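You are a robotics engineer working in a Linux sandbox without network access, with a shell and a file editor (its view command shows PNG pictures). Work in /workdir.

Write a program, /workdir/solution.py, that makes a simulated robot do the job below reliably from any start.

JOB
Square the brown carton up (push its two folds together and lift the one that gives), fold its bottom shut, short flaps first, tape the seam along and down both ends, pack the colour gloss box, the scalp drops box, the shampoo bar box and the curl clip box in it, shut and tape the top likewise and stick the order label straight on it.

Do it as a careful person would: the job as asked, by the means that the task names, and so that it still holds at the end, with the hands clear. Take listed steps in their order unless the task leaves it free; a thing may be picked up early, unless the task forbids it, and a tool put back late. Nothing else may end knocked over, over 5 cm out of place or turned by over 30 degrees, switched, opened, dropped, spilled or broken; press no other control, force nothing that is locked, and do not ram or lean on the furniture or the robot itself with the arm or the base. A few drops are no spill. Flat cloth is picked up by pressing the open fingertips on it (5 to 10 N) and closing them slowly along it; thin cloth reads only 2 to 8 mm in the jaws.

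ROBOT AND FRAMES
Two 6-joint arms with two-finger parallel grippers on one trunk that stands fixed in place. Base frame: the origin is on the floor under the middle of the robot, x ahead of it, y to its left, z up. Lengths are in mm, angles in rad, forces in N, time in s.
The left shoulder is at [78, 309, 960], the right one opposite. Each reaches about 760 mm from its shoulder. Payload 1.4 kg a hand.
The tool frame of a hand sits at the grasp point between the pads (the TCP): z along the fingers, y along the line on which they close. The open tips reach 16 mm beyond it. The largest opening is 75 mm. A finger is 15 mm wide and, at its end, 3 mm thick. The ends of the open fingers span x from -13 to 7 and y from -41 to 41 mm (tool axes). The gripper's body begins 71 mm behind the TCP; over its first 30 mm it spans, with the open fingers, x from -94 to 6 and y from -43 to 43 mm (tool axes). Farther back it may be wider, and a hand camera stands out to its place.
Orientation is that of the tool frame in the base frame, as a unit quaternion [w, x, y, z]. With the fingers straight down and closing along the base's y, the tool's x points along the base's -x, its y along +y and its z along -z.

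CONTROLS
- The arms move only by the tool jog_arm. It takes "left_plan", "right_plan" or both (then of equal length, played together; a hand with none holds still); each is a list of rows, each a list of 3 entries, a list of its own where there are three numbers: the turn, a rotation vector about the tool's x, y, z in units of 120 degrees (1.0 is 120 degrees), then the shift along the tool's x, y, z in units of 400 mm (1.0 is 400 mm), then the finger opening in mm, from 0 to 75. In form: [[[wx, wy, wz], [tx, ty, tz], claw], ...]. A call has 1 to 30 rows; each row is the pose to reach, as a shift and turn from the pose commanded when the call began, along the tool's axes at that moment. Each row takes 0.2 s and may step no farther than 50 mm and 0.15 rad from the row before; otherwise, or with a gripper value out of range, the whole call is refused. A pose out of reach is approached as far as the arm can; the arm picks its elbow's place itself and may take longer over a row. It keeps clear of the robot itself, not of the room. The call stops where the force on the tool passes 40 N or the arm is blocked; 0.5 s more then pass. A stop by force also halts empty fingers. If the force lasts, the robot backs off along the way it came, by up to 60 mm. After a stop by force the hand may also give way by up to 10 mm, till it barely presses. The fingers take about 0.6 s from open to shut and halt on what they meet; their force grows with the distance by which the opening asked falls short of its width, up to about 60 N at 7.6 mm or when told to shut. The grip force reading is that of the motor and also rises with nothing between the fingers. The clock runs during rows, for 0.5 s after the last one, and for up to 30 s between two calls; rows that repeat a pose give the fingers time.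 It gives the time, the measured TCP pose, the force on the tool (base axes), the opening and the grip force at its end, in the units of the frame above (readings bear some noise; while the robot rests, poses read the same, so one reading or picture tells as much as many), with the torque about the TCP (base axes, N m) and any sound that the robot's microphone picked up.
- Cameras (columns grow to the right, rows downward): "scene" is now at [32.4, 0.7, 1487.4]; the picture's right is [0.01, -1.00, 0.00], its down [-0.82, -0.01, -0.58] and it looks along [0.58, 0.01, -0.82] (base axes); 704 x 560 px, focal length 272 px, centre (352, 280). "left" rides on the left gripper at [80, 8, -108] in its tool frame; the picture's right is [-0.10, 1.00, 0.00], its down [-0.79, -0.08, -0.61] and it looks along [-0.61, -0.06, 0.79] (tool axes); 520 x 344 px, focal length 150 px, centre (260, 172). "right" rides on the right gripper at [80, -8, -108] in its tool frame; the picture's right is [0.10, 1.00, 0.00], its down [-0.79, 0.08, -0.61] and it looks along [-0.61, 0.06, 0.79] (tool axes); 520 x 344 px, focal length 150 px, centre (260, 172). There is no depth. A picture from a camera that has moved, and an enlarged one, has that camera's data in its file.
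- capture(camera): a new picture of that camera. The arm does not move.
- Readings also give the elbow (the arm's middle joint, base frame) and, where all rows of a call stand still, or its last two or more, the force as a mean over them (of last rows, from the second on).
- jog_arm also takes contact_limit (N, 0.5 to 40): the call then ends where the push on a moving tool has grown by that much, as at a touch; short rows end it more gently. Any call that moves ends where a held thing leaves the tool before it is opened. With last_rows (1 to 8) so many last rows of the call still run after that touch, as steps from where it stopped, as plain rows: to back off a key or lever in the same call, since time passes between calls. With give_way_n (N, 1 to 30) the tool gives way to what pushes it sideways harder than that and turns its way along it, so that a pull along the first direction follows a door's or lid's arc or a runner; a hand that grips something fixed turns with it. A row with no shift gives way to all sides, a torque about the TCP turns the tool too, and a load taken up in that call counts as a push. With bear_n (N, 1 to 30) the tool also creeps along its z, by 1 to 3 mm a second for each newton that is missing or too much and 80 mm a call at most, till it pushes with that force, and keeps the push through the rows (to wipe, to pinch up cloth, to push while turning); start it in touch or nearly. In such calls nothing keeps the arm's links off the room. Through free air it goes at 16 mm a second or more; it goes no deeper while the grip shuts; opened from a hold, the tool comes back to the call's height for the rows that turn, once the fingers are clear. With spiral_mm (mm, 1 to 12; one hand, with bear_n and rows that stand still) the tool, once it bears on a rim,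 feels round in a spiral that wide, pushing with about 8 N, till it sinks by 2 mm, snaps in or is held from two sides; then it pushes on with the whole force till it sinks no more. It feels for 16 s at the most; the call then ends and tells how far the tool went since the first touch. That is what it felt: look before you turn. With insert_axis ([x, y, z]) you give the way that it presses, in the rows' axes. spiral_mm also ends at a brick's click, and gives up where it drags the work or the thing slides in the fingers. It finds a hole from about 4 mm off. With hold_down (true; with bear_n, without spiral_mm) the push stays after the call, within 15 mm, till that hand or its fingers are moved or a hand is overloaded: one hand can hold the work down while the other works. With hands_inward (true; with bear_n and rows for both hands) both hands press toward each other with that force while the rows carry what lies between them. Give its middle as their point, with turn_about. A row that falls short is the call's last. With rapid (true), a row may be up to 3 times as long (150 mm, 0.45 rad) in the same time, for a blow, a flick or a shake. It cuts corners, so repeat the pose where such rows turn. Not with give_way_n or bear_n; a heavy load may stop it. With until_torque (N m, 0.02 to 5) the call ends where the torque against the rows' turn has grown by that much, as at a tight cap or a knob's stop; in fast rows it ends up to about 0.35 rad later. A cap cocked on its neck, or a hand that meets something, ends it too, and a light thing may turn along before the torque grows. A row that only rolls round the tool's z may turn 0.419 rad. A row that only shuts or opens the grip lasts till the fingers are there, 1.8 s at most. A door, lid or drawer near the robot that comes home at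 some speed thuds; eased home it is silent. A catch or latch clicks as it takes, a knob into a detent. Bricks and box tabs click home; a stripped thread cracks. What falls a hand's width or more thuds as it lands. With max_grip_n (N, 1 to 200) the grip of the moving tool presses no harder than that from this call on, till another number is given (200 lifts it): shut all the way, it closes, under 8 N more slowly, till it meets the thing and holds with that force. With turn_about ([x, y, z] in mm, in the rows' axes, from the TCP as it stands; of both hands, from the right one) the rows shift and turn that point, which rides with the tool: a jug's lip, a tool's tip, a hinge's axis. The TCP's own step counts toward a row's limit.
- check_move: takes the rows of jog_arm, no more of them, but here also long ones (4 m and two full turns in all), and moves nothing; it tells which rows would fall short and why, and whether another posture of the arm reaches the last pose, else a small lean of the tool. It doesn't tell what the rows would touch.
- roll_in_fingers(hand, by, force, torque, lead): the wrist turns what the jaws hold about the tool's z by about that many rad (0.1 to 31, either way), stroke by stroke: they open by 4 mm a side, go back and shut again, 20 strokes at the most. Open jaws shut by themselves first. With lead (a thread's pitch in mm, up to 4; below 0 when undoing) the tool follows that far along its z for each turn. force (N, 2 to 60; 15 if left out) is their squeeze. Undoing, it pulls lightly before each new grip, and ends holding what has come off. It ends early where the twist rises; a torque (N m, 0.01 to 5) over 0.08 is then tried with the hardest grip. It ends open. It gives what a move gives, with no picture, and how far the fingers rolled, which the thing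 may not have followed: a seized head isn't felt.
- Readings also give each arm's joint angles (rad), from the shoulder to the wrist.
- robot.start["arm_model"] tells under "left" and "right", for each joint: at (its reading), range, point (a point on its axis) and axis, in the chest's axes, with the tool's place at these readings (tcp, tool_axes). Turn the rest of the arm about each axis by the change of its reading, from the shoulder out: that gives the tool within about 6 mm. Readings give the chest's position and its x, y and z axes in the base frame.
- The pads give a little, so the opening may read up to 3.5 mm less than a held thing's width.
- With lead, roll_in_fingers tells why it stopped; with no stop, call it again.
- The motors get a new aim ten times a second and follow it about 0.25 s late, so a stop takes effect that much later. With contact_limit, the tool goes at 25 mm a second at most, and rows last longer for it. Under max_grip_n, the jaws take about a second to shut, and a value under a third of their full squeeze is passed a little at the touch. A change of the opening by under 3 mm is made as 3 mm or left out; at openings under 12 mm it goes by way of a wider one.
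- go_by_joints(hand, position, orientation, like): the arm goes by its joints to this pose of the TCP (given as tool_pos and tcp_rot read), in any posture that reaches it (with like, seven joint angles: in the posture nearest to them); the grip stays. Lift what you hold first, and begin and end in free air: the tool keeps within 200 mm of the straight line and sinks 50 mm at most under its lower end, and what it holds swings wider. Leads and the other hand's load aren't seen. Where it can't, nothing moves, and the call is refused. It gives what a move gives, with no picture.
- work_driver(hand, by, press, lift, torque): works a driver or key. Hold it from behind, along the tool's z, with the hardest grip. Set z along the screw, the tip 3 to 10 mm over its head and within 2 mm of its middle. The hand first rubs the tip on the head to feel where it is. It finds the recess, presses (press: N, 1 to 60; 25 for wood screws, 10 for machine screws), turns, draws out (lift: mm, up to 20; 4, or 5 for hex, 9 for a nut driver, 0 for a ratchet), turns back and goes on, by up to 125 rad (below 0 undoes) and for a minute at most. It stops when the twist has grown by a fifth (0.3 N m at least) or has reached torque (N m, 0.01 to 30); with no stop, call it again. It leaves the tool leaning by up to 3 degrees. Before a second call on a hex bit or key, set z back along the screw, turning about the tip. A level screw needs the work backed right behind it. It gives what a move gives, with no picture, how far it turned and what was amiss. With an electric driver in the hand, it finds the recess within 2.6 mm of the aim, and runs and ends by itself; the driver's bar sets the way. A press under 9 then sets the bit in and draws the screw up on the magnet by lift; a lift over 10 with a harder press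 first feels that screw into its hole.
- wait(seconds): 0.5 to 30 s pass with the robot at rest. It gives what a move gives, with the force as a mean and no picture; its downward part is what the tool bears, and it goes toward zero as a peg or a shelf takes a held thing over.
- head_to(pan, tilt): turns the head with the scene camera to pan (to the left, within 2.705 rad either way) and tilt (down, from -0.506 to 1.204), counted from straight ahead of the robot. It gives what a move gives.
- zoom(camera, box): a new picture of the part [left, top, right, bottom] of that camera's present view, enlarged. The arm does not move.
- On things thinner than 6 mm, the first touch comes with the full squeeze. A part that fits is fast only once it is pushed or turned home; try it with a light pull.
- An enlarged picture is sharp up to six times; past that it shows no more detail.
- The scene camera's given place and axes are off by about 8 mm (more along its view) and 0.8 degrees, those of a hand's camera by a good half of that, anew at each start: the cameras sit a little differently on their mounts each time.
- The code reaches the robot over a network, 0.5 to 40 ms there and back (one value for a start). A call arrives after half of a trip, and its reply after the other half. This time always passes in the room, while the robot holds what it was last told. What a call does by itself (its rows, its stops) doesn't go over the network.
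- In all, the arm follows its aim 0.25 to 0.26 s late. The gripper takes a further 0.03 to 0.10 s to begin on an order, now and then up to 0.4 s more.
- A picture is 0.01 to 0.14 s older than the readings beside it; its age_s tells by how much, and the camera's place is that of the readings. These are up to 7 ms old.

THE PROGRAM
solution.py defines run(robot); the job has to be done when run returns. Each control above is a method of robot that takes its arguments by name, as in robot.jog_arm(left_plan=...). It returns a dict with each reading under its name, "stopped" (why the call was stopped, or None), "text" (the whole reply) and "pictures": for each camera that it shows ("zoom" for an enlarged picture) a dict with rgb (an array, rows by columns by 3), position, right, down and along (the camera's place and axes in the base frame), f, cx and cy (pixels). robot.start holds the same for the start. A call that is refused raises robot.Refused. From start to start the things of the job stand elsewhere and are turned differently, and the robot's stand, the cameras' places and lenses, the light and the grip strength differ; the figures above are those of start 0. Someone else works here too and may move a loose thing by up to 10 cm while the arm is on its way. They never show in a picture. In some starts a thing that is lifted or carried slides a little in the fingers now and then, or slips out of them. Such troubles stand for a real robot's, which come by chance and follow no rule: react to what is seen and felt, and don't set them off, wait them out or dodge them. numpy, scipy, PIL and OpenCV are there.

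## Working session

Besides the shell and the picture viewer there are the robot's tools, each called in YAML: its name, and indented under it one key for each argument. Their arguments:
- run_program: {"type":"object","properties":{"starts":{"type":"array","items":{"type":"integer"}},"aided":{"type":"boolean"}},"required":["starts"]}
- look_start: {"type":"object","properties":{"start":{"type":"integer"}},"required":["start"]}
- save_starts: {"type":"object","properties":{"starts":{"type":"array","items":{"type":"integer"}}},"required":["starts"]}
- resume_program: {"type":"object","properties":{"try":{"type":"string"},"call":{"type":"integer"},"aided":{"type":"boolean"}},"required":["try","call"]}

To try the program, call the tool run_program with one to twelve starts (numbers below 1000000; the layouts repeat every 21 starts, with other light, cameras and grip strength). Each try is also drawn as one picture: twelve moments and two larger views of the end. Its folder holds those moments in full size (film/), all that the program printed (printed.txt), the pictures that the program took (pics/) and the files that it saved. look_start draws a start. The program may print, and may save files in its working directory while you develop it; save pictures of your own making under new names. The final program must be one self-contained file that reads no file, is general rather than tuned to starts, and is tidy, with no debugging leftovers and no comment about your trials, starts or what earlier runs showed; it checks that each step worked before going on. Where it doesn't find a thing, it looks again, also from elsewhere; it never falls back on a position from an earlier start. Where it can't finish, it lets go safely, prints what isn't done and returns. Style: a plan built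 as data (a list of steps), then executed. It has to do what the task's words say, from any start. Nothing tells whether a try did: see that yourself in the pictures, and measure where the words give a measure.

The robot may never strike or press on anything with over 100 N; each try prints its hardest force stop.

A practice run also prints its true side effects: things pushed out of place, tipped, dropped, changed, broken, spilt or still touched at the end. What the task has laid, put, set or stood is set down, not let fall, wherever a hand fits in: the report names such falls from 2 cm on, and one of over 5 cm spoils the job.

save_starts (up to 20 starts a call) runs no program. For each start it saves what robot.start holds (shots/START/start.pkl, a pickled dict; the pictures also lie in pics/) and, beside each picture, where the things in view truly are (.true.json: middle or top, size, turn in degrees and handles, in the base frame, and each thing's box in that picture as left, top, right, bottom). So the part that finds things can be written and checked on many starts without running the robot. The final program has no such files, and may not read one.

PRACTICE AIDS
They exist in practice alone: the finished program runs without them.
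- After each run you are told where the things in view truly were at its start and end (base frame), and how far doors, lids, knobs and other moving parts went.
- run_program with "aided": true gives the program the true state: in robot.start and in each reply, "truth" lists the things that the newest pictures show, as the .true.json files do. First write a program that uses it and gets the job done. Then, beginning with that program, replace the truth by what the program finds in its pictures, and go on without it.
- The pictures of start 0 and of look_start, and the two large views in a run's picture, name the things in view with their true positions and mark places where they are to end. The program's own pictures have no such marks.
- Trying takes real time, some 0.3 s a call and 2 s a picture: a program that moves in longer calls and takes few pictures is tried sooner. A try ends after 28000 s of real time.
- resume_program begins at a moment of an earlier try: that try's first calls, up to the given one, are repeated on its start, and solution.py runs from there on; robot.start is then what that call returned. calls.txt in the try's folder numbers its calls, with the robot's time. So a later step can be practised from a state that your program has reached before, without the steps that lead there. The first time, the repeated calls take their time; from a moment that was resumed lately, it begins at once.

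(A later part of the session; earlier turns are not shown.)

View /workdir/runs/078_start12/film.png

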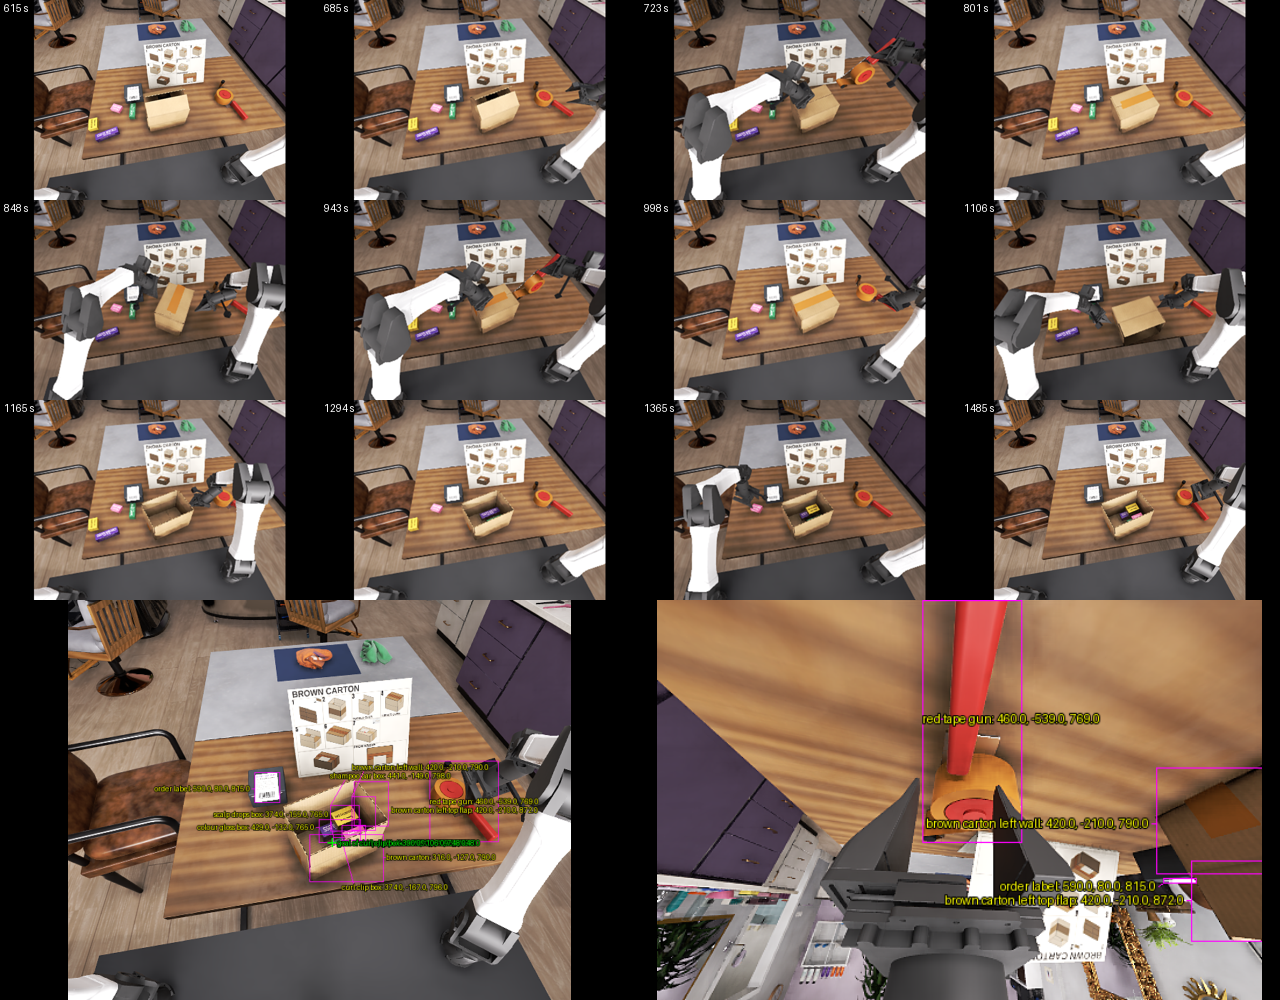

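```bash
cd /workdir && cat src/30_things.py src/72_flaps.py src/60_job.py
```

```text
# ---------------------------------------------------------------- the things of the job

TABLE = 740.0
LENGTH, WIDTH, HEIGHT, BOARD, FLAP = 220.0, 150.0, 96.0, 3.5, 76.0
WALLS = ("front", "right", "back", "left")
LONG, SHORT = WALLS[::2], WALLS[1::2]
BOTTOM, TOP = -1, 1
BOXES = {"colour gloss box": (36, 125, 36), "scalp drops box": (36, 100, 36), "shampoo bar box": (50, 70, 30), "curl clip box": (45, 65, 25)}
LABEL = "order label"
TRUNK = [standing(0, 0, 0, 0, (100, 100, 1550)), standing(10, 0, 832, 0, (304, 864, 29))]


@dataclass
class Carton:
    """Its axes run along the front wall from right to left, from front to back, and from bottom to top.

    The angle between its walls is 2 when it is flat; a flap's angle is 0 in line with its wall and 90 when shut.
    """
    centre: np.ndarray
    axes: np.ndarray
    angle: float = 90.0
    flaps: dict = field(default_factory=lambda: dict.fromkeys(product(WALLS, (BOTTOM, TOP)), 0.0))
    goods: dict = field(default_factory=dict)

    @property
    def shell(self):
        return Solid(self.centre, self.axes, vec(LENGTH, WIDTH, HEIGHT))

    @property
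    def along(self):
        return self.axes[:, 0]

    @property
    def yaw(self):
        return azimuth(self.along)

    def creases(self):
        """The middles of the four creases between the walls, from the front wall's left end round."""
        long, short = LENGTH * self.along, WIDTH * (sin(self.angle) * self.axes[:, 1] - cos(self.angle) * self.along)
        return [self.centre + (i * long + j * short) / 2 for i, j in ((1, -1), (-1, -1), (-1, 1), (1, 1))]

    def wall(self, name):
        """A wall, with its x along it, its y inward and its z toward the top."""
        k = WALLS.index(name)
        a, b = (self.creases() * 2)[k:k + 2]
        axes = frame(self.axes[:, 2], x=a - b)
        return Solid((a + b) / 2 - axes[:, 1] * BOARD / 2, axes, vec(norm(a - b), BOARD, HEIGHT - (0, 8)[k % 2]))

    def hinge(self, name, end):
        """The middle of a flap's crease, the way its wall runs on from there, and the way inward."""
        wall = self.wall(name)
        return wall.at(0, 0, end * wall.size[2] / 2), end * wall.axes[:, 2], wall.axes[:, 1]

    def on_flap(self, name, end, angle, radius, off=0.0):
        """A point so far from a flap's crease and so far off its outer face, with the flap at this angle."""
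        point, on, inward = self.hinge(name, end)
        return point + radius * (cos(angle) * on + sin(angle) * inward) + (BOARD / 2 + off) * (sin(angle) * on - cos(angle) * inward)

    def flap(self, name, end):
        wall, point = self.wall(name), self.hinge(name, end)[0]
        middle = self.on_flap(name, end, self.flaps[name, end], FLAP / 2, -BOARD / 2)
        return Solid(middle, frame(middle - point, x=wall.axes[:, 0]), vec(wall.size[0] - 4, BOARD, FLAP))

    def solids(self):
        return [self.wall(name) for name in WALLS] + [self.flap(*key) for key in self.flaps]

    def holds(self, thing):
        return self.axes[2, 2] > 0.9 and bool((np.abs(self.shell.local(thing).centre[:2]) < self.shell.size[:2] / 2).all())

    def floor(self):
        return min(solid.corners()[:, 2].min() for solid in self.solids())

    def put(self, xy, axes=None, **changes):
        """The same carton at rest on the table somewhere else."""
        there = replace(self, centre=vec(xy[0], xy[1], 0), axes=self.axes if axes is None else axes, **changes)
        return replace(there, centre=there.centre + (TABLE - there.floor()) * EZ)

    def placed(self, x, y, yaw, **changes):
        return self.put((x, y), rot(EZ, yaw - self.yaw) @ self.axes, **changes)

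    def folded(self, names, end, angle):
        return replace(self, flaps={**self.flaps, **{(name, end): angle for name in names}})

    def sheared(self, angle):
        """At another angle, with the front wall where it is."""
        there = replace(self, angle=angle)
        return replace(there, centre=self.centre + self.creases()[0] - there.creases()[0])


# The tape gun, in its own axes: from the handle to the roller, toward the blade's side, and up as it lies.
GUN, GUN_WEIGHT, GUN_MASS_CENTRE = "tape gun", 4.5, vec(18, -2, -2)
HANDLE, ROLL, ROLLER = vec(-50, -17.5, -4), vec(36, 10, -2), vec(141.5, -49.5, -2)
GUN_SPHERES = np.array([(u, -17.5, -2, 18) for u in range(-140, -30, 22)] + [(*(ROLL + 30 * heading(a)), 33) for a in range(0, 360, 60)]
                       + [(141.5, -49.5, n, 13) for n in (-16, 0, 16)] + [(100, -30, -18, 18), (122, -35, -14, 17), (122, -32, 12, 15)])
# ---------------------------------------------------------------- folding flaps

FACING = dict(zip(WALLS, WALLS[2:] + WALLS[:2]))
SPRINGS_BACK_TO = 0.6


@dataclass
class Touch:
    """Fingertips on the outer face of a flap at some angle, so far from its crease and from its middle; a radius under 0 is on the wall.

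    They push so hard; a push under 0 is a gap of so many mm.
    """
    key: tuple
    angle: float
    push: float
    radius: float = 55.0
    aside: float = 0.0

    def on(self, carton, R, **changes):
        touch = replace(self, **changes)
        face, off = (carton.on_flap(*self.key, touch.angle, self.radius, gap) for gap in (0, 1))
        return touching(face + self.aside * carton.wall(self.key[0]).axes[:, 0], face - off, R, touch.push)


def bending(carton, key, angles, **where):
    """The touches that bend a flap on from where it rests through these angles, with the force that its crease takes."""
    rest, full = carton.flaps[key], 7.0 if key[0] in LONG else 5.0
    return [Touch(key, max(angle, rest), full * np.clip((angle - rest) / 14, 0, 1), **where) for angle in angles]


def propping(touches):
    """The touches on the facing wall that take up the level push of these."""
    return [Touch((FACING[touch.key[0]], touch.key[1]), 0, max(touch.push * cos(touch.angle), 0.5), -14) for touch in touches]


def stages(first, last):
    return [*np.arange(first, last, 9), last, last]


def bent(carton, touches, k, share=1.0):
    """The carton with the flaps as both hands' touches have them at this stage."""
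    angles = {course[k].key: course[k].angle for course in touches.values() if course[k].radius > 0}
    return replace(carton, flaps={**carton.flaps, **{key: max(share * angle, carton.flaps[key]) for key, angle in angles.items()}})


def plan_folding(job, touches):
    """The tool axes with which the hands go through these touches; and the ease."""
    carton, last = job.carton, len(touches["left"]) - 1
    marks = [(0, -22)] + [(k, 0) for k in (last // 3, 2 * last // 3, last - 2)]
    among = [job.solids("carton") + bent(carton, touches, k).solids() for k, _ in marks]
    R, ease = job.aim(lambda h, axes: [(touches[h][k].on(carton, axes, push=push), solids) for (k, push), solids in zip(marks, among)],
                      dict.fromkeys(SIDE, downward(60)))
    return (touches, R), ease


def fold(job, pairs):
    """Lead the hands through the easiest of these pairs of touches, whose pushes balance, and hold on till the creases have set."""
    body, carton = job.body, job.carton
    choices = [dict(zip(SIDE, order)) for pair in pairs for order in (pair, pair[::-1])]
    choices = [touches for touches in choices if np.subtract(*(touches[h][0].on(carton, DOWN).p[1] for h in SIDE)) > -90]
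    touches, R = feasible(max((plan_folding(job, touches) for touches in choices), key=lambda plan: plan[1]), "fold the flaps")
    log('fold', {h: course[-1] for h, course in touches.items()})

    def at(k, share=1.0, **changes):
        return {h: course[k].on(carton, R[h], angle=share * course[k].angle, **changes) for h, course in touches.items()}

    job.travel(exact=1, **at(0, push=-22))
    body.move(**at(0, push=-7), exact=2, tag='near')
    body.trace([at(k) for k in range(1, len(touches["left"]))], step=5)
    body.wait(5)
    for share in (0.83, 0.66, 0.5):
        body.move(**at(-1, share, push=0), step=10)
    body.move(**at(-1, 0.45, push=-16), step=10)
    job.carton = bent(carton, touches, -1, SPRINGS_BACK_TO)


def flap_angles(job, names, end, *guesses):
    """Measure these flaps, which may also stand at any of these angles; the head cannot tell a short flap's angle finely."""
    job.park()
    carton = job.carton
    shapes = [replace(carton, flaps={**carton.flaps, **{(name, end): angle for name, angle in zip(names, angles) if angle is not None}})
              for angles in product((None, *guesses), repeat=len(names))]
    carton = measure(job, *shapes[1:], flaps=[(name, end) for name in LONG], shear=2)
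    return [carton.flaps[name, end] for name in names]


def fold_short(job, end):
    """A flap springs back by two fifths, so the short ones are bent well past shut: else the long ones would catch on their corners."""
    if end == BOTTOM:
        stand_up(job)
    fold(job, [[bending(job.carton, (name, end), stages(0, 148)) for name in SHORT]])
    if min(flap_angles(job, SHORT, end, 0)) < 60:
        raise Failed("the short flaps do not stay down")


def fold_long(job, end):
    """One after the other, while the other hand props the facing wall."""
    for _ in range(3):
        angles = dict(zip(LONG, flap_angles(job, LONG, end, 10)))
        bends = [bending(job.carton, (name, end), stages(angle, 90)) for name, angle in angles.items() if angle < 42]
        if not bends:
            return
        fold(job, [(touches, propping(touches)) for touches in bends])
    raise Failed("the long flaps do not fold")


def on_seam(carton, along, above=0.0, aside=0.0):
    """A point on the upper end of the standing carton, so far from its middle toward the robot's left and away from it."""
    d = seam_way(carton)
    return carton.centre + along * d + aside * np.cross(d, EZ) + ((HEIGHT + BOARD) / 2 + above) * EZ


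def hold_shut(job, end, force=14):
    """Press the long flaps down with the left hand's fingers astride the seam, and keep them so."""
    body, carton = job.body, job.carton
    shut = carton.folded(WALLS, end, 90)
    among = job.solids("carton") + shut.solids()
    R = feasible(job.aim(lambda _, axes: [(tip_at(on_seam(carton, 65, above), axes, 44), among) for above in (0, 60)],
                         {"left": astride(np.cross(seam_way(carton), EZ))}), "hold the flaps")["left"]
    job.travel(exact=1, left=tip_at(on_seam(carton, 65, 62), R, 50))
    body.move(left=[tip_at(on_seam(carton, 65, above), R, grip, -share * force * EZ) for above, grip, share in ((38, 50, 0), (15, 44, 0.7), (1, 40, 1))],
              step=6, hold=2, tag='shut')
    job.carton = shut
    if body.left.tip[2] - on_seam(carton, 65)[2] > 12:
        raise Failed("the long flaps do not shut")
    measure(job, shear=1, movable=())


# ---------------------------------------------------------------- the job

PARKED = {hand: Way(vec(170, 560 * side, 1000), rot(EZ, 60 * side) @ DOWN) for hand, side in SIDE.items()}
ABOVE_THE_TABLE = standing(620, -100, TABLE, 0, (700, 760, HEIGHT + 2 * FLAP))


@dataclass
class Held:
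    """A thing in a hand: where it was taken from, and how it sits in the tool's axes."""
    name: str
    hand: str
    origin: Solid
    seat: Solid

    def at(self, thing, force=ZERO):
        """The waypoint that brings it to this place."""
        R = thing.axes @ self.seat.axes.T
        return Way(thing.centre - R @ self.seat.centre, R, 0.0, force, ZERO)


class Job:
    """What is known of the table, and the means to look and to move."""

    def __init__(self, robot):
        self.body = Body(robot)
        self.eyes = Eyes(self.body)
        self.things = {}
        self.carton = FLAT
        self.held = self.work_spot = self.packing_spot = self.lane = self.gun_home = None
        self.taped = set()

    def solids(self, *without):
        solids = TRUNK + [thing.bears(part) for name, thing in self.things.items() if name not in without for part in kind_for(name, thing).bulk]
        return solids + ([] if "carton" in without else self.carton.solids())

    def screens(self, name):
        """What may stand between a camera and this thing."""
        goods = [self.carton.shell.bears(box) for box in self.carton.goods.values()]
        return self.solids(name, "table", *((GUN, "label feeder") if name == LABEL else ()))[len(TRUNK):] + goods

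    def top(self, margin=0):
        """The table's top: from where to where it reaches in x and in y."""
        corners = self.things["table"].corners()[:, :2]
        return np.column_stack([np.sort(corners, 0)[3] + margin, np.sort(corners, 0)[4] - margin])

    def on_table(self, solids):
        """How far within the table's rim these solids lie."""
        points, (low, high) = np.vstack([solid.corners()[:, :2] for solid in solids]), self.top().T
        return min((points - low).min(), (high - points).min())

    def idle(self, hand):
        return not self.body.arms[hand].goal.force.any() and not (self.held and self.held.hand == hand)

    def travel(self, exact=0, shun=(), **goals):
        """Through free air; a hand that has nothing to do gets out of the way."""
        away = {h: PARKED[h] for h, arm in self.body.arms.items() if self.idle(h) and norm(arm.goal.p - PARKED[h].p) > 1}
        self.body.travel([*self.solids(), *shun], exact, **{**away, **goals})

    def park(self, *hands):
        self.body.travel(self.solids(), **{hand: PARKED[hand] for hand in hands or SIDE})

    def aim(self, stations, options):
        """For each hand, those of its optional tool axes with which it takes its stations most easily, apart from the other hand; and the ease.

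        stations(hand, axes) gives the waypoints, each among its solids.
        """
        ranked = {}
        for hand, choices in options.items():
            eases = [(least(self.body.eases(hand, stations(hand, R))), R) for R in choices]
            ranked[hand] = [(ease, R, [self.body.arms[hand].spheres_at(way)[6:] for way, _ in stations(hand, R)])
                            for ease, R in sorted(eases, key=lambda pair: pair[1][2, 2] / 20 - pair[0])[:60]]

        def checks(choice):
            yield from (ease for ease, _, _ in choice)
            for one, other in combinations(choice, 2):
                yield from (apart(a, b) / 25 for a, b in zip(one[2], other[2]))

        choice, ease = best_of([(sum(1 + R[2, 2] for _, R, _ in choice) / 40, choice) for choice in product(*ranked.values())], checks)
        log("aim", round(ease, 2), [(h[0], round(e, 2), R[:, 2].round(2).tolist(), R[:, 0].round(2).tolist()) for h, (e, R, _) in zip(ranked, choice or ())])
        return {hand: R for hand, (_, R, _) in zip(ranked, choice or ())}, ease


def least(eases):
    """The least of some eases, 1 at most; one under 0 is bad enough."""
    low = 1.0
    for ease in eases:
        low = min(low, ease)
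        if low < 0:
            break
    return low


def feasible(found, what):
    """What a search found, if it can be done at all."""
    option, ease = found
    if ease < 0.05:
        raise Failed(f"no way to {what}")
    return option


@lru_cache(maxsize=None)
def downward(most):
    """Tool axes that lean by up to so much from straight down, to all sides and at every roll."""
    leans = [(0, 0)] + [(lean, side) for lean in range(12, most + 1, 12) for side in np.linspace(0, 360, 6 + lean // 4, endpoint=False)]
    return [rot(heading(side + 90), -lean) @ rot(EZ, roll) @ DOWN for lean, side in leans for roll in range(0, 360, 30)]


def astride(across, leans=range(-60, 61, 5)):
    """Tool axes that close along this level line, at any lean."""
    return [frame(rot(across, lean) @ -EZ, y=side * across) for lean in leans for side in (1, -1)]


def view(job, hand, target, toward, distance, span, shun=()):
    """A picture of the target from a hand's camera, looking past its fingers and what they hold in about this direction."""
    arm, other, solids = job.body.arms[hand], job.body.arms[OTHER[hand]], [*job.solids(), *shun]
    (eye, axes), other = job.eyes.mounts[hand], other.spheres_at(other.goal)
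    own = np.vstack([hand_spheres(hand, round(arm.goal.grip))[:-3], arm.load.spheres])
    ranges = np.linalg.norm(own[:, :3] - eye, axis=1)
    rays = [rot(EY, up) @ rot(axes[:, 1], aside) @ axes[:, 2] for up, aside in product((0, 15, 30), (-45, -30, 0, 30, 45))]
    rays = [ray for ray in rays if (np.arccos((own[:, :3] - eye) @ ray / ranges) - np.arcsin(np.minimum(own[:, 3] / ranges, 1))).min() > 0.12]
    straight = frame(toward, x=vec(0.3, 0.2, 0.9))
    options = []
    for lean, ray, roll in product((0, 20, 40), rays, range(0, 360, 30)):
        for side in range(0, 360, 45 if lean else 360):
            R = straight @ rot(heading(side), lean) @ rot(EZ, roll) @ frame(ray, y=EY).T
            way = Way(target - R @ (eye + distance * ray), R, arm.goal.grip)
            options.append((lean / 100 + norm(arm.solve(way) - arm.q) / 8, way))

    def checks(way):
        yield from job.body.eases(hand, [(way, solids)])
        yield min(gaps(arm.spheres_at(way), solids).min() / 25, apart(arm.spheres_at(way), other) / 60)

    job.travel(shun=shun, **{hand: feasible(best_of(options, checks), "get a good view")})
    return job.eyes.look(hand, target, span)


def clear_picture(job, solids, span, movable=tuple(SIDE)):
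    """A picture of these solids from the head, with an arm parked first if it hides much of them and is free to go."""
    points = np.vstack([solid.outline()[:, :3] for solid in solids])
    whole, arms = job.eyes.placed(job.eyes.whole["scene"]), job.body.arms
    column, row = np.clip(whole.pixels(points), 0, whole.size - 1).astype(int).T
    hiding = [hand for hand in movable if whole.covered(arms[hand].spheres(arms[hand].q, arms[hand].width))[row, column].mean() > 0.12]
    if hiding:
        job.park(*hiding)
    return job.eyes.look("scene", points.mean(0), span)


def glances(job, solids, span, movable=tuple(SIDE)):
    """Pictures in which a thing should show, each with how far from its last place to seek it there:
    one close up from the head, and if the arms are free a wide one and one from each hand, high over all that may stand on the table."""
    yield clear_picture(job, solids, span, movable), 120
    if len(movable) == 2:
        middle = np.mean([solid.centre for solid in solids], 0)
        job.park()
        yield job.eyes.look("scene", middle, span + 500), 330
        for hand in SIDE:
            with suppress(Failed):
                yield view(job, hand, middle, unit(level(middle - shoulder_of(hand))) - 1.2 * EZ, 450, 1000, [ABOVE_THE_TABLE]), 330


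def find(job, name):
    thing = job.things[name]
    kind, place, others = kind_for(name, thing), place_of(thing), job.screens(name)
    for picture, reach in glances(job, kind.parts(place), 320 + max(kind.size)):
        found = kind.confirm(place, [picture], others)
        if found is None:
            found = kind.seek(round_about(place, reach), [picture], others)
        if found is not None:
            job.things[name] = kind.at(*found)
            return job.things[name]
    raise Failed(f"the {name} is not to be seen")


def seen_from(job, hand, name, thing):
    """The exact place of a thing that should lie here, as the hand over it sees it; None if it is not there."""
    kind = replace(kind_for(name, thing), foot=thing.centre[2] - thing.size[2] / 2)
    found = kind.confirm(np.r_[place_of(thing), 0], [job.eyes.look(hand, thing.centre, 2.2 * max(thing.size))], job.screens(name))
    return None if found is None else kind.at(*found)


def scan_flap(job, carton, picture, key):
    """The carton with this flap at the angle at which its free edges lie best on the picture's; those that show on its crease tell nothing."""
    others = [solid for solid in carton.solids() if norm(solid.centre - carton.flap(*key).centre) > 1] + job.screens("carton")
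    across = unit(np.cross(carton.wall(key[0]).axes[:, 0], carton.hinge(*key)[0] - picture.p))

    def support(angle):
        flaps = [carton.folded(key[:1], key[1], angle).flap(*key)]
        tracing = Tracing(picture, flaps, others, None, 12)
        free = ramp(np.abs((tracing.points(flaps) - picture.p) @ across), 5, 10)
        return free @ (tracing.scores(np.zeros(len(free))) - 0.4) - abs(angle - carton.flaps[key]) / 12

    return carton.folded(key[:1], key[1], max(range(-20, 93, 2), key=support))


def fit_carton(job, known, picture, flaps, shear):
    """The carton as the picture shows it near this guess, and how well it fits."""
    def fitted(guess, doubt):
        def carton(v):
            return guess.placed(*v[:3], angle=v[3], flaps={**guess.flaps, **dict(zip(flaps, v[4:]))})

        values = np.r_[place_of(guess), guess.angle, [guess.flaps[key] for key in flaps]]
        found, score = fit(lambda v: carton(v).solids(), values, (5, 5, 3, shear, *[doubt] * len(flaps)), [picture], job.screens("carton"), reaches=(14, 6, 3))
        return carton(found), score

    carton, score = fitted(known, 0)
    for key in 2 * list(flaps):
        carton = scan_flap(job, carton, picture, key)
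    return fitted(carton, 3) if flaps else (carton, score)


def measure(job, *guesses, flaps=(), shear=0.0, movable=tuple(SIDE)):
    """Look at the carton and note how it stands: as known, or as one of these guesses. These flaps may have moved, and its squareness by about shear."""
    for picture, reach in glances(job, job.carton.solids(), 600, movable):
        maps, twists = edge_maps(picture), range(-reach // 4, reach // 4 + 1, 4)
        moved = [guess.placed(*place_of(guess) + sweep(picture, maps, guess.solids(), job.screens("carton"), guess.centre, reach, twists))
                 for guess in (job.carton, *guesses)]
        carton, score = max((fit_carton(job, guess, picture, flaps, shear) for guess in (job.carton, *moved)), key=lambda pair: pair[1])
        if score > 0.39:
            job.carton = carton
            return carton
    raise Failed("the carton is not as it should be")
```

```bash
cd /workdir && cat src/70_carton.py; cat dev/harness.py
```

```text
# ---------------------------------------------------------------- squaring and turning the carton

WORK_YAW = 105.0


class Squaring:
    """The hands' places for squaring a flat carton: the left one pins the ledge by which the lower layer's flap
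    stands out, and so holds the left fold, while the right one pushes the right fold toward it and lifts it."""

    def __init__(self, flat):
        self.along = along = unit(level(flat.along))
        self.away = away = np.cross(along, EZ)
        left_fold, self.hinge = (level(crease) + TABLE * EZ for crease in flat.creases()[:2])
        self.ledge = left_fold - 115 * along - (HEIGHT / 2 + FLAP) * away
        self.pin = frame(0.75 * away - 0.4 * along - EZ, y=away)
        self.slant = frame(0.3 * away + 0.7 * along - 0.7 * EZ, x=-away)

    def pinning(self, depth, height, force=ZERO):
        return tip_at(self.ledge + depth * self.away + height * EZ, self.pin, force=force)

    def pushing(self, angle, radius, tilt=None, push=0.0, height=0.0):
        R = self.slant if tilt is None else frame(sin(tilt) * self.along - cos(tilt) * EZ, x=-self.away)
        point = self.hinge + radius * (sin(angle) * EZ - cos(angle) * self.along) + height * EZ
        return tip_at(point, R, force=push * (self.along + EZ / 3))


def squaring_eases(job, flat):
    plan, around, loose = Squaring(flat), job.solids("carton"), job.solids("carton", "table")
    yield (plan.ledge[0] - job.top()[0, 0]) / 20
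    yield from job.body.eases("right", [(way, around) for way in (plan.pushing(0, 166, 25), plan.pushing(21, 141, 45), plan.pushing(137, 110))])
    yield from job.body.eases("left", [(plan.pinning(-8, 4), around)])
    yield from (clearance(flat.sheared(angle).solids(), loose) / 10 for angle in (2, 135))


def lay_ready(job):
    """Slide the flat carton to where it can be squared and bent past square without touching anything."""
    for _ in range(4):
        start = measure(job)
        if least(squaring_eases(job, start)) > 0.55:
            return
        options = [(norm(shift[:2]) / 400 + abs(yaw - start.yaw) / 200, start.placed(*start.centre[:2] + shift, yaw))
                   for shift in grid((-60, 121, 10), (-90, 121, 10)) for yaw in range(75, 111, 5)]
        goal, ease = best_of(options, lambda flat: squaring_eases(job, flat))
        log('lay', place_of(start), '->', place_of(goal), round(ease, 2))
        if ease < least(squaring_eases(job, start)) + 0.15:
            break
        course = [start.placed(*place_of(start) + f * (place_of(goal) - place_of(start))) for f in np.linspace(0, 1, 5)]
        drag(job, "carton", {hand: [there.shell.at(115 * side, 3, 0) for there in course] for hand, side in SIDE.items()}, 6)
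        job.carton = goal
    feasible((None, least(squaring_eases(job, measure(job)))), "square the carton")


def pin_ledge(job, plan):
    body = job.body
    body.move(plan.pinning(-8, 10), exact=1)
    body.move(plan.pinning(-8, 0, -2 * EZ), hold=2, tag='table')
    table = body.left.tip[2] - TABLE
    for depth in (-8, 1, 5, 8):
        body.move(plan.pinning(depth, table + 6), exact=3)
    body.move(plan.pinning(8, table + 3, 2 * plan.away - 12 * EZ), hold=2, tag='press')


def lying_guesses(carton):
    return [carton.sheared(angle) for angle in (2, 20, 40, 60, 80, 95)]


def square_up(job):
    """Open the carton and bend it past square, so that its creases spring back to square."""
    body = job.body
    if measure(job, *lying_guesses(job.carton), shear=8).angle < 12:
        lay_ready(job)
    start = job.carton
    if start.angle > 80:
        return
    plan = Squaring(start)
    arc = [(0, 142, 25, 2, -6), (6, 141, 25, 3), (13, 141, 32, 3), (21, 141, 45, 3),
           (30, 135, None, 3), (42, 125, None, 3), (60, 120, None, 1), (80, 120, None, 1), (100, 120, None, 1)]
    first = max((k for k, point in enumerate(arc) if point[0] < start.angle - 12), default=0)
    angle, _, tilt = arc[first][:3]
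    job.travel(left=plan.pinning(-12, 35), right=plan.pushing(angle, 166 + 14 * (first > 0), tilt, height=35 * (first < 2)))
    pin_ledge(job, plan)
    if first == 0:
        body.move(right=plan.pushing(0, 166, 25, height=10), exact=1)
        body.move(right=plan.pushing(0, 166, 25, height=-6), hold=2)
    body.move(right=plan.pushing(*arc[first]), step=4, hold=2, tag='touch')
    if first < 3:
        body.move(right=[plan.pushing(*point) for point in arc[first + 1:4]], step=3, turn=2, hold=1, tag='lift')
        job.carton = start.sheared(22)
        if measure(job, start, shear=6, movable=()).angle < 10:
            raise Failed("the fold does not lift")
    body.move(right=[plan.pushing(*point) for point in arc[max(first, 4):]], step=8, turn=3)
    body.move(right=[plan.pushing(120, 112), plan.pushing(137, 110)], step=8, hold=2, tag='over')
    job.carton = start.sheared(88)
    body.wait(7)
    body.move(right=[plan.pushing(angle, 110) for angle in (120, 100, 80, 60)], step=12)
    body.move([plan.pinning(8, 15), plan.pinning(-35, 30)], plan.pushing(60, 150), step=15)
    if measure(job, *lying_guesses(job.carton), shear=8).angle < 80:
        raise Failed("the carton does not stay square")


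def on_flap(flap, hold, grip):
    """The jaws on a flap: so far along it, slanted so much in its plane, and with the camera to this side."""
    shift, slant, side = hold
    along, normal, out = flap.axes.T
    return Way(flap.at(shift, 0, 10), frame(sin(slant) * along - cos(slant) * out, y=side * normal), grip, ZERO, ZERO)


def raising(start, x, y, yaw):
    """The poses through which the lying carton turns up over its far edge, or the standing one slides, to stand at this place."""
    axis, twist, lying, course = unit(level(start.along)), wrap(yaw - start.yaw, 180), start.axes[2, 2] > -0.9, []
    for angle, share, lift in ((0, 0, 0), (15, 0.1, 10), (30, 0.4, 14), (55, 0.8, 14), (78, 1, 12), (90, 1, -3)):
        there = start.put(start.centre[:2] + share * (vec(x, y) - start.centre[:2]), rot(EZ, share * twist) @ rot(axis, lying * angle) @ start.axes)
        course.append(replace(there, centre=there.centre + lift * EZ))
    return [start.folded(["back"], BOTTOM, -15) if lying else start] + course[1:]


def stand_up(job):
    """Take the carton by a flap, which leaves it square, and stand it on the flaps of its top at the work spot."""
    body, start, key = job.body, measure(job, shear=3), ("back", BOTTOM)
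    if start.axes[2, 2] < -0.9 and norm(start.centre[:2] - job.work_spot) < 65 and abs(wrap(start.yaw - WORK_YAW, 180)) < 20:
        return
    around, loose = job.solids("carton"), job.solids("carton", "table")
    options = []
    for dx, dy, yaw in product((0, 20, 40), (0, -20, 20, -40, 40), (WORK_YAW, 95)):
        course = raising(start, *job.work_spot + (dx, dy), yaw)
        room = min(clearance(there.solids(), loose) for there in course[2:]) / 12
        among = [(there.flap(*key), around + [s for s in there.solids() if norm(s.centre - there.flap(*key).centre) > 1]) for there in course]
        options += [((dx + abs(dy)) / 200 + (WORK_YAW - yaw) / 100 + (abs(shift) + abs(slant)) / 500, (hand, (shift, slant, side), course, room, among))
                    for hand, shift, slant, side in product(SIDE, (0, -25, 25, -50, 50), range(-60, 61, 10), (1, -1))]

    def checks(option):
        hand, hold, _, room, among = option
        yield room
        yield from body.eases(hand, [(on_flap(flap, hold, 50 if k in (0, 5) else 4), solids) for k, (flap, solids) in enumerate(among)])

    found = best_of(options, checks)
    hand, hold, course, _, _ = feasible(found, "stand the carton up")
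    log('hold', hand, hold, place_of(course[-1]), round(found[1], 2))
    arm, grasp = body.arms[hand], on_flap(course[0].flap(*key), hold, 0.0)
    round_it = replace(on_flap(start.flap(*key), hold, 50), R=grasp.R)
    job.travel(**{hand: round_it.moved(-70 * grasp.R[:, 2])})
    body.move(**{hand: round_it}, step=15, exact=1)
    body.move(**{hand: grasp}, hold=9, max_grip_n=25, tag='clamped')
    if not 1 < arm.width < 8:
        raise Failed("the flap is not in the fingers")
    body.move(**{hand: [on_flap(there.flap(*key), hold, 0.0) for there in course[1:-1]]}, step=14, turn=5, tag='led')
    body.move(**{hand: on_flap(course[-1].flap(*key), hold, 0.0)}, step=8, turn=4, exact=1, tag='set')
    body.move(**{hand: Way(grip=50.0)}, hold=2, max_grip_n=200)
    body.move(**{hand: arm.goal.moved(-55 * arm.goal.R[:, 2])}, step=20)
    job.carton = course[-1].put(course[-1].centre)
    if measure(job, start, shear=3).axes[2, 2] > -0.9:
        raise Failed("the carton has fallen back")


def pinch_spots(carton, axis, point):
    """Spots on the two walls across this axis of the carton, in line with this point, for the hand on either side:
    each one's place and the way into its wall, in the carton's axes."""
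    side, spots = np.sign(carton.axes[1, axis]), {}
    for hand in SIDE:
        wall = max(map(carton.wall, WALLS), key=lambda wall: -side * SIDE[hand] * wall.axes[:, 1] @ carton.axes[:, axis])
        inward = wall.axes[:, 1]
        spots[hand] = (point - ((point - wall.centre) @ inward + BOARD / 2) * inward - carton.centre) @ carton.axes, inward @ carton.axes
    return spots


@dataclass
class Lead:
    """The carton's way through some poses, led by a fingertip on each of two spots that push so hard and weigh on it so much."""
    course: list
    spots: dict
    force: float
    weighs: tuple = (0.0,)

    def touch(self, hand, R, k, push):
        there, (place, way) = self.course[k], self.spots[hand]
        tip = touching(there.shell.at(*place), there.axes @ way, R, push)
        return replace(tip, force=tip.force - self.weighs[min(k, len(self.weighs) - 1)] * EZ) if push > 0 else tip

    def plan(self, job):
        """The tool axes for each hand, and the ease."""
        last, around = len(self.course) - 1, job.solids("carton")
        room = min(clearance(there.solids(), job.solids("carton", "table")) for there in self.course[last // 2:]) / 10
        if room < 0:
            return None, room
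        marks = [(0, -25), (last, -25)] + [(k, 0) for k in {0, last // 3, 2 * last // 3, last}]
        among = [around + self.course[k].solids() for k, _ in marks]
        options = {h: [R for R in downward(72) if min(R[:, 2] @ there.axes @ way for there in self.course) > 0.25] for h, (_, way) in self.spots.items()}
        R, ease = job.aim(lambda h, axes: [(self.touch(h, axes, *mark), solids) for mark, solids in zip(marks, among)], options)
        return R, min(ease, room)

    def run(self, job):
        body, last, R = job.body, len(self.course) - 1, feasible(self.plan(job), "lead the carton")

        def both(stations, push):
            return {h: [self.touch(h, R[h], k, push) for k in stations] for h in SIDE}

        job.travel(**{h: self.touch(h, R[h], 0, -25) for h in SIDE})
        body.move(**both([0], -7), exact=2, tag='near')
        body.move(**both([0], self.force), step=4, hold=1)
        for k in range(1, last + 1, 3):
            body.move(**both(range(k, min(k + 3, last + 1)), self.force), step=10, hold=1)
        body.move(**both([last], 0), step=4)
        body.move(**both([last], -25), step=8)
        job.carton = self.course[-1]


def shoving(start, xy, twist, axis):
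    course = [start.placed(*start.centre[:2] + f * (xy - start.centre[:2]), start.yaw + f * twist)
              for f in np.linspace(0, 1, 4 + int(abs(twist) / 12))]
    return Lead(course, pinch_spots(start, axis, start.centre + 22 * EZ), 4 + len(start.goods) / 4)


def bring(job, xy, yaw, slack=20):
    """Slide and turn the carton to this place, a stroke at a time, each by a pair of walls that face the hands."""
    for _ in range(8):
        start = job.carton
        turn = (yaw - start.yaw + 100) % 360 - 100
        if abs(turn) < slack / 3 and norm(xy - start.centre[:2]) < slack:
            return
        options = []
        for axis in (0, 1):
            line = azimuth(start.axes[:, axis]) % 180
            if abs(start.axes[2, axis]) < 0.1 and 25 < line < 155:
                twists = {float(np.clip(turn, min(limit - line, 0), max(180 - limit - line, 0))) for limit in (32, 42, 52, 62)}
                options += [(abs(turn - twist) / 100 + abs(line + twist / 2 - 90) / 1000, shoving(start, xy, twist, axis)) for twist in twists
                            if abs(twist) > 10 or twist == turn]
        feasible(best_of(options, lambda lead: [lead.plan(job)[1]], 0.6), "turn the carton").run(job)
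        measure(job, shear=1)
    raise Failed("the carton does not get to its place")


def seam_way(carton):
    """Along the carton, toward the robot's left."""
    return unit(level(carton.along)) * np.sign(carton.along[1])


def nearest_yaw(carton, yaw):
    return carton.yaw + wrap(yaw - carton.yaw, 180)


def tipping(start):
    """The carton tips away from the robot onto its next face, held by its end walls near their upper far corner."""
    axis = seam_way(start)
    away = np.cross(axis, EZ)

    def extent(carton):
        spread = np.vstack([solid.corners() for solid in carton.solids()])
        return (spread @ away).max(), spread[spread[:, 2] < TABLE + 1.5] @ away

    far, course = extent(start)[0], []
    for angle in (0, 6, 14, 24, 34, 45, 57, 70, 82, 90):
        there = start.put(start.centre[:2], rot(axis, angle) @ start.axes)
        out, feet = extent(there)
        shift = min(far - (feet.max() if angle < 90 else feet.min()), far + 100 - out)
        course.append(replace(there, centre=there.centre + shift * away))
    corner = max(start.wall("left").corners(), key=lambda point: point @ (away + EZ))
    return Lead(course, pinch_spots(start, 0, corner - 16 * (away + EZ)), 5, (0, 1.5, 1.5, 1.5, 1, 0.5))


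def turn_upright(job):
    """Tip the carton over twice, each time from a place with room behind it."""
    for _ in range(4):
        start = measure(job)
        if start.axes[2, 2] > 0.9:
            return
        near = job.top()[0, 0] + 62
        places = [start.placed(x, job.work_spot[1] + dy, nearest_yaw(start, yaw)) for x, dy, yaw in product((max(near, 370), near), (0, -40, 40, -80), (90, 100))]
        options = [(0.1 + 0.01 * k, there) for k, there in enumerate(places)] + [(0, start)]
        there = feasible(best_of(options, lambda there: [tipping(there).plan(job)[1]], 0.6), "tip the carton over")
        bring(job, there.centre[:2], there.yaw, 15)
        before = job.carton
        tipping(before).run(job)
        measure(job, before)
    raise Failed("the carton does not tip over")



# ================================================================ development harness
import pickle, base64, time, traceback, json
np.set_printoptions(precision=1, suppress=True, linewidth=200)


def log(*a):
    with open('out.txt', 'a') as f: print(*a, file=f)


class Proxy:
    def __init__(self, robot, n=0):
        self.r, self.n, self.start, self.Refused = robot, n, robot.start, robot.Refused
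        self.truth = robot.start.get('truth'); self.read = {k: list(map(float, np.atleast_1d(v))) for k, v in robot.start.items() if k.startswith(('left_', 'right_'))}
    def __getattr__(self, name):
        f = getattr(self.r, name)
        def call(**k):
            self.n += 1
            out = f(**k)
            if 'left_tool_pos' in out: self.read = {k: list(map(float, np.atleast_1d(v))) for k, v in out.items() if k.startswith(('left_', 'right_'))}
            if name in ('capture', 'zoom'):
                self.truth = out.get('truth')
                with open('truth.jsonl', 'a') as g: g.write(json.dumps(dict(n=self.n, call=name, args=k, read=self.read, truth=self.truth)) + '\n')
            if out.get('stopped'): log('  STOP', self.n, out['stopped'])
            for line in out.get('text', '').split('\n'):
                if name != 'check_move' and any(w in line for w in ('leant', 'would meet', 'thud', 'click', 'crack', 'sound')): log('  TEXT', self.n, line[:200])
            return out
        return call
    def __reduce__(self): return (dict, ())


_move = Body.move
def move(self, left=None, right=None, tag='', **k):
    for h, ws in (('left', left), ('right', right)):
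        if ws is not None:
            last = self.arms[h].goal; m = 9
            for w in ws if isinstance(ws, list) else [ws]:
                last = w.after(last); m = min(m, self.arms[h].margin(last))
            if m < 0.04: log('  !! reach', tag, h, round(m, 2))
    ok = _move(self, left, right, **k)
    if tag:
        for h, ws in (('left', left), ('right', right)):
            a = self.arms[h]
            if ws is not None: log(f"  {tag} #{self.robot.n} t={self.last['t']} {h[0]} tip={a.tip} e={a.p - a.goal.p} re={np.degrees(rotvec(a.R @ a.goal.R.T))} w={a.width}")
    for h, ws in (('left', left), ('right', right)):
        a = self.arms[h]
        if ws is not None and not a.goal.force.any() and a.miss()[0] > (4.5 if k.get('exact') else 22):
            log(f"  ?? {tag} #{self.robot.n} {h[0]} e={a.p - a.goal.p} p={a.p} q={a.q.round(2).tolist()} dq={np.degrees(a.solve(a.goal) - a.q)} cmd={np.degrees(a.command - a.reading)} apart={apart(*[b.spheres(b.q, b.goal.grip) for b in self.arms.values()]):.0f} trunk={gaps(a.spheres(a.q, a.goal.grip), TRUNK).min():.0f}")
    return ok
Body.move = move


_nodes = Router.nodes
def nodes(self):
    out = _nodes(self)
    if out is None: log('  no route', self.arm.hand, [(int(g.argmin()), round(float(g.min()))) for _, g in self.ends], len(self.retreats(self.start)), len(self.retreats(self.end)), self.start.round(2).tolist(), self.end.round(2).tolist())
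    return out
Router.nodes = nodes


def project(pic, X):
    d = np.asarray(X, float) - pic["position"]
    z = d @ pic["along"]
    return np.stack([pic["cx"] + pic["f"] * (d @ pic["right"]) / z, pic["cy"] + pic["f"] * (d @ pic["down"]) / z], -1)


def peek(job, X, size, cam='scene'):
    """zoom picture round X"""
    robot = job.body.robot
    if cam != 'scene' or getattr(job, '_scene', None) is None:
        base = robot.capture(camera=cam)['pictures'][cam]
        base = dict(base, shape=base['rgb'].shape, rgb=None)
        if cam == 'scene': job._scene = base
    else: base = job._scene
    u, v = project(base, X); H, W = base['shape'][:2]
    w = min(W, size * base['f'] / ((np.array(X) - base['position']) @ base['along'])); h = w * H / W
    u = np.clip(u, w / 2, W - w / 2); v = np.clip(v, h / 2, H - h / 2)
    return robot.zoom(camera=cam, box=[int(u - w / 2), int(v - h / 2), int(u + w / 2), int(v + h / 2)])['pictures']['zoom']


def true_carton(truth, prior):
    T = {t['name'].replace('brown carton', '').strip(): t for t in truth if t['name'].startswith('brown carton')}
    c = replace(prior, flaps=dict(prior.flaps))
    for w in ('right', 'left', 'back'):
        if w + ' wall' in T: c.angle = T[w + ' wall']['now'] if w != 'back' else 180 - T['back wall']['now']
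    for (w, e) in c.flaps:
        k = f"{w} {'top' if e > 0 else 'bottom'} flap"
        if k in T: c.flaps[w, e] = T[k]['now']
    def at(x): return replace(c, centre=c.centre + x[:3], axes=Rotation.from_rotvec(x[3:] / 100).as_matrix() @ c.axes)
    def res(x):
        m = at(x); r = [x * 0.01]
        for w in WALLS:
            k = '' if w == 'front' else w + ' wall'
            if k in T: r.append(m.wall(w).centre - T[k]['centre'])
            for e in (-1, 1):
                k = f"{w} {'top' if e > 0 else 'bottom'} flap"
                if k in T: r.append(m.hinge(w, e)[0] - T[k]['pivot'])
        return np.concatenate(r)
    s = optimize.least_squares(res, np.zeros(6))
    return at(s.x), float(np.abs(s.fun).max()), T


def brief(c):
    return f"{c.centre} psi={c.yaw:.1f} ang={c.angle:.1f} " + ' '.join(f"{w[0]}{'bt'[e > 0]}={a:.0f}" for (w, e), a in c.flaps.items() if abs(a) > 2)


def see(job, tag='', size=620, snap=True):
    if snap: peek(job, job.carton.centre, size)
    if not job.body.robot.truth: return
    c, err, T = true_carton(job.body.robot.truth, job.carton)
    up = c.axes[:, np.argmax(np.abs(c.axes[2]))]; up = up * np.sign(up[2])
    log(f"  TRUE {tag} #{job.body.robot.n} {c.centre} psi={c.yaw:.1f} ang={c.angle:.1f} " + ' '.join(f"{k[0]}{k.split()[1][0]}={t['now']:.0f}" for k, t in T.items() if 'flap' in k and abs(t['now']) > 2) + f" up={(up[:2]*57.3)} n={len(T)}")


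_fit_carton = fit_carton
SCORES = []
def fit_carton(job, *a, **k):
    c, score = _fit_carton(job, *a, **k); SCORES.append(round(score, 2))
    return c, score


_measure = measure
def measure(job, *a, **k):
    was = job.carton; SCORES.clear()
    try: c = _measure(job, *a, **k)
    except Failed: log('  unseen', SCORES); see(job, snap=False); raise
    log(f"  seen #{job.body.robot.n} {brief(c)} s={SCORES} moved={c.centre[:2] - was.centre[:2]} {wrap(c.yaw - was.yaw):.1f}")
    see(job, snap=False)
    return c


def seat_truth(job, seat):
    t = truth_of(job, job.held.name)
    if t: log('      true', t, 'est', job.body.arms[job.held.hand].tool.bears(seat).centre, 'was', job.body.arms[job.held.hand].tool.bears(job.held.seat).centre)


def truth_of(job, name):
    t = [t for t in job.body.robot.truth or [] if t['name'] == {GUN: 'red tape gun'}.get(name, name)]
    return t and (t[0]['centre'], t[0]['yaw'], t[0]['tilt'])


def recorded(name):
    f = globals()[name]
    def g(job, *a, **k):
        if isinstance(job.body.robot.r, object) and hasattr(job.body.robot.r, 'zoom'):
            last = job.body.last; job.body.last = {k: v for k, v in last.items() if k not in ('pictures', 'truth', 'arm_model', 'text')}
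            with open('cases.txt', 'a') as out: out.write(base64.b64encode(pickle.dumps((name, job.body.robot.n, freeze((job, a, k))))).decode() + '\n')
            job.body.last = last
        return f(job, *a, **k)
    globals()[name] = g


for _name in ('measure', 'find', 'seen_from', 'reseat'): recorded(_name)


def run(robot):
    g = globals()
    first = 0
    log('cwd', __import__('os').getcwd(), sorted(robot.start)[:30])
    if g.get('STATE'):
        first, n, job = pickle.loads(base64.b64decode(STATE))
        job = thaw(job); job.body.robot = Proxy(robot, n)
    else:
        job = Job(Proxy(robot))
    names = [s[0] for s in STEPS]
    if isinstance(first, str): first = names.index(first) + 1
    for name, step, *args in STEPS[first:]:
        t0 = time.process_time()
        try:
            if not g.get('RETRY'): step(job, *args)
            elif not attempt(job, Step(name, step, tuple(args))): print('failed in', name); return
        except Exception:
            log(traceback.format_exc()[-700:]); print('failed in', name); return
        log(f"== {name} done #{job.body.robot.n} t={job.body.last['t']} cpu={time.process_time() - t0:.1f}")
        job.body.last = {k: v for k, v in job.body.last.items() if k not in ('pictures', 'truth', 'arm_model')}
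        with open(f'state_{name}.txt', 'w') as f:
            f.write(f"{job.body.robot.n} " + base64.b64encode(pickle.dumps((name, job.body.robot.n, freeze(job)))).decode())


def freeze(o):
    if isinstance(o, Proxy): return None
    if isinstance(o, Eyes): return ('__obj__', 'Eyes', freeze(dict(mounts=o.mounts, whole={k: replace(p, rgb=p.rgb.shape, hidden=None) for k, p in o.whole.items()})))
    if isinstance(o, np.ndarray): return ('__array__', o.tolist(), o.shape, str(o.dtype))
    if isinstance(o, dict): return {k: freeze(v) for k, v in o.items()}
    if isinstance(o, list): return [freeze(v) for v in o]
    if isinstance(o, tuple): return tuple(freeze(v) for v in o)
    if isinstance(o, np.generic): return o.item()
    if isinstance(o, type({}.keys())): return list(o)
    if type(o).__name__ in globals() and hasattr(o, '__dict__'): return ('__obj__', type(o).__name__, freeze(vars(o)))
    return o


def thaw(o):
    if isinstance(o, tuple) and o and isinstance(o[0], str) and o[0] == '__array__': return np.array(o[1], o[3]).reshape(o[2])
    if isinstance(o, tuple) and o and isinstance(o[0], str) and o[0] == '__obj__':
        x = object.__new__(globals()[o[1]]); x.__dict__.update(thaw(o[2]))
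        if isinstance(x, Picture): x.rgb = np.zeros(x.rgb, np.uint8)
        if isinstance(x, Job) and hasattr(x, 'eyes'): x.eyes.body = x.body
        if isinstance(x, Body): x.left, x.right = x.arms['left'], x.arms['right']
        return x
    if isinstance(o, dict): return {k: thaw(v) for k, v in o.items()}
    if isinstance(o, list): return [thaw(v) for v in o]
    if isinstance(o, tuple): return tuple(thaw(v) for v in o)
    return o
```

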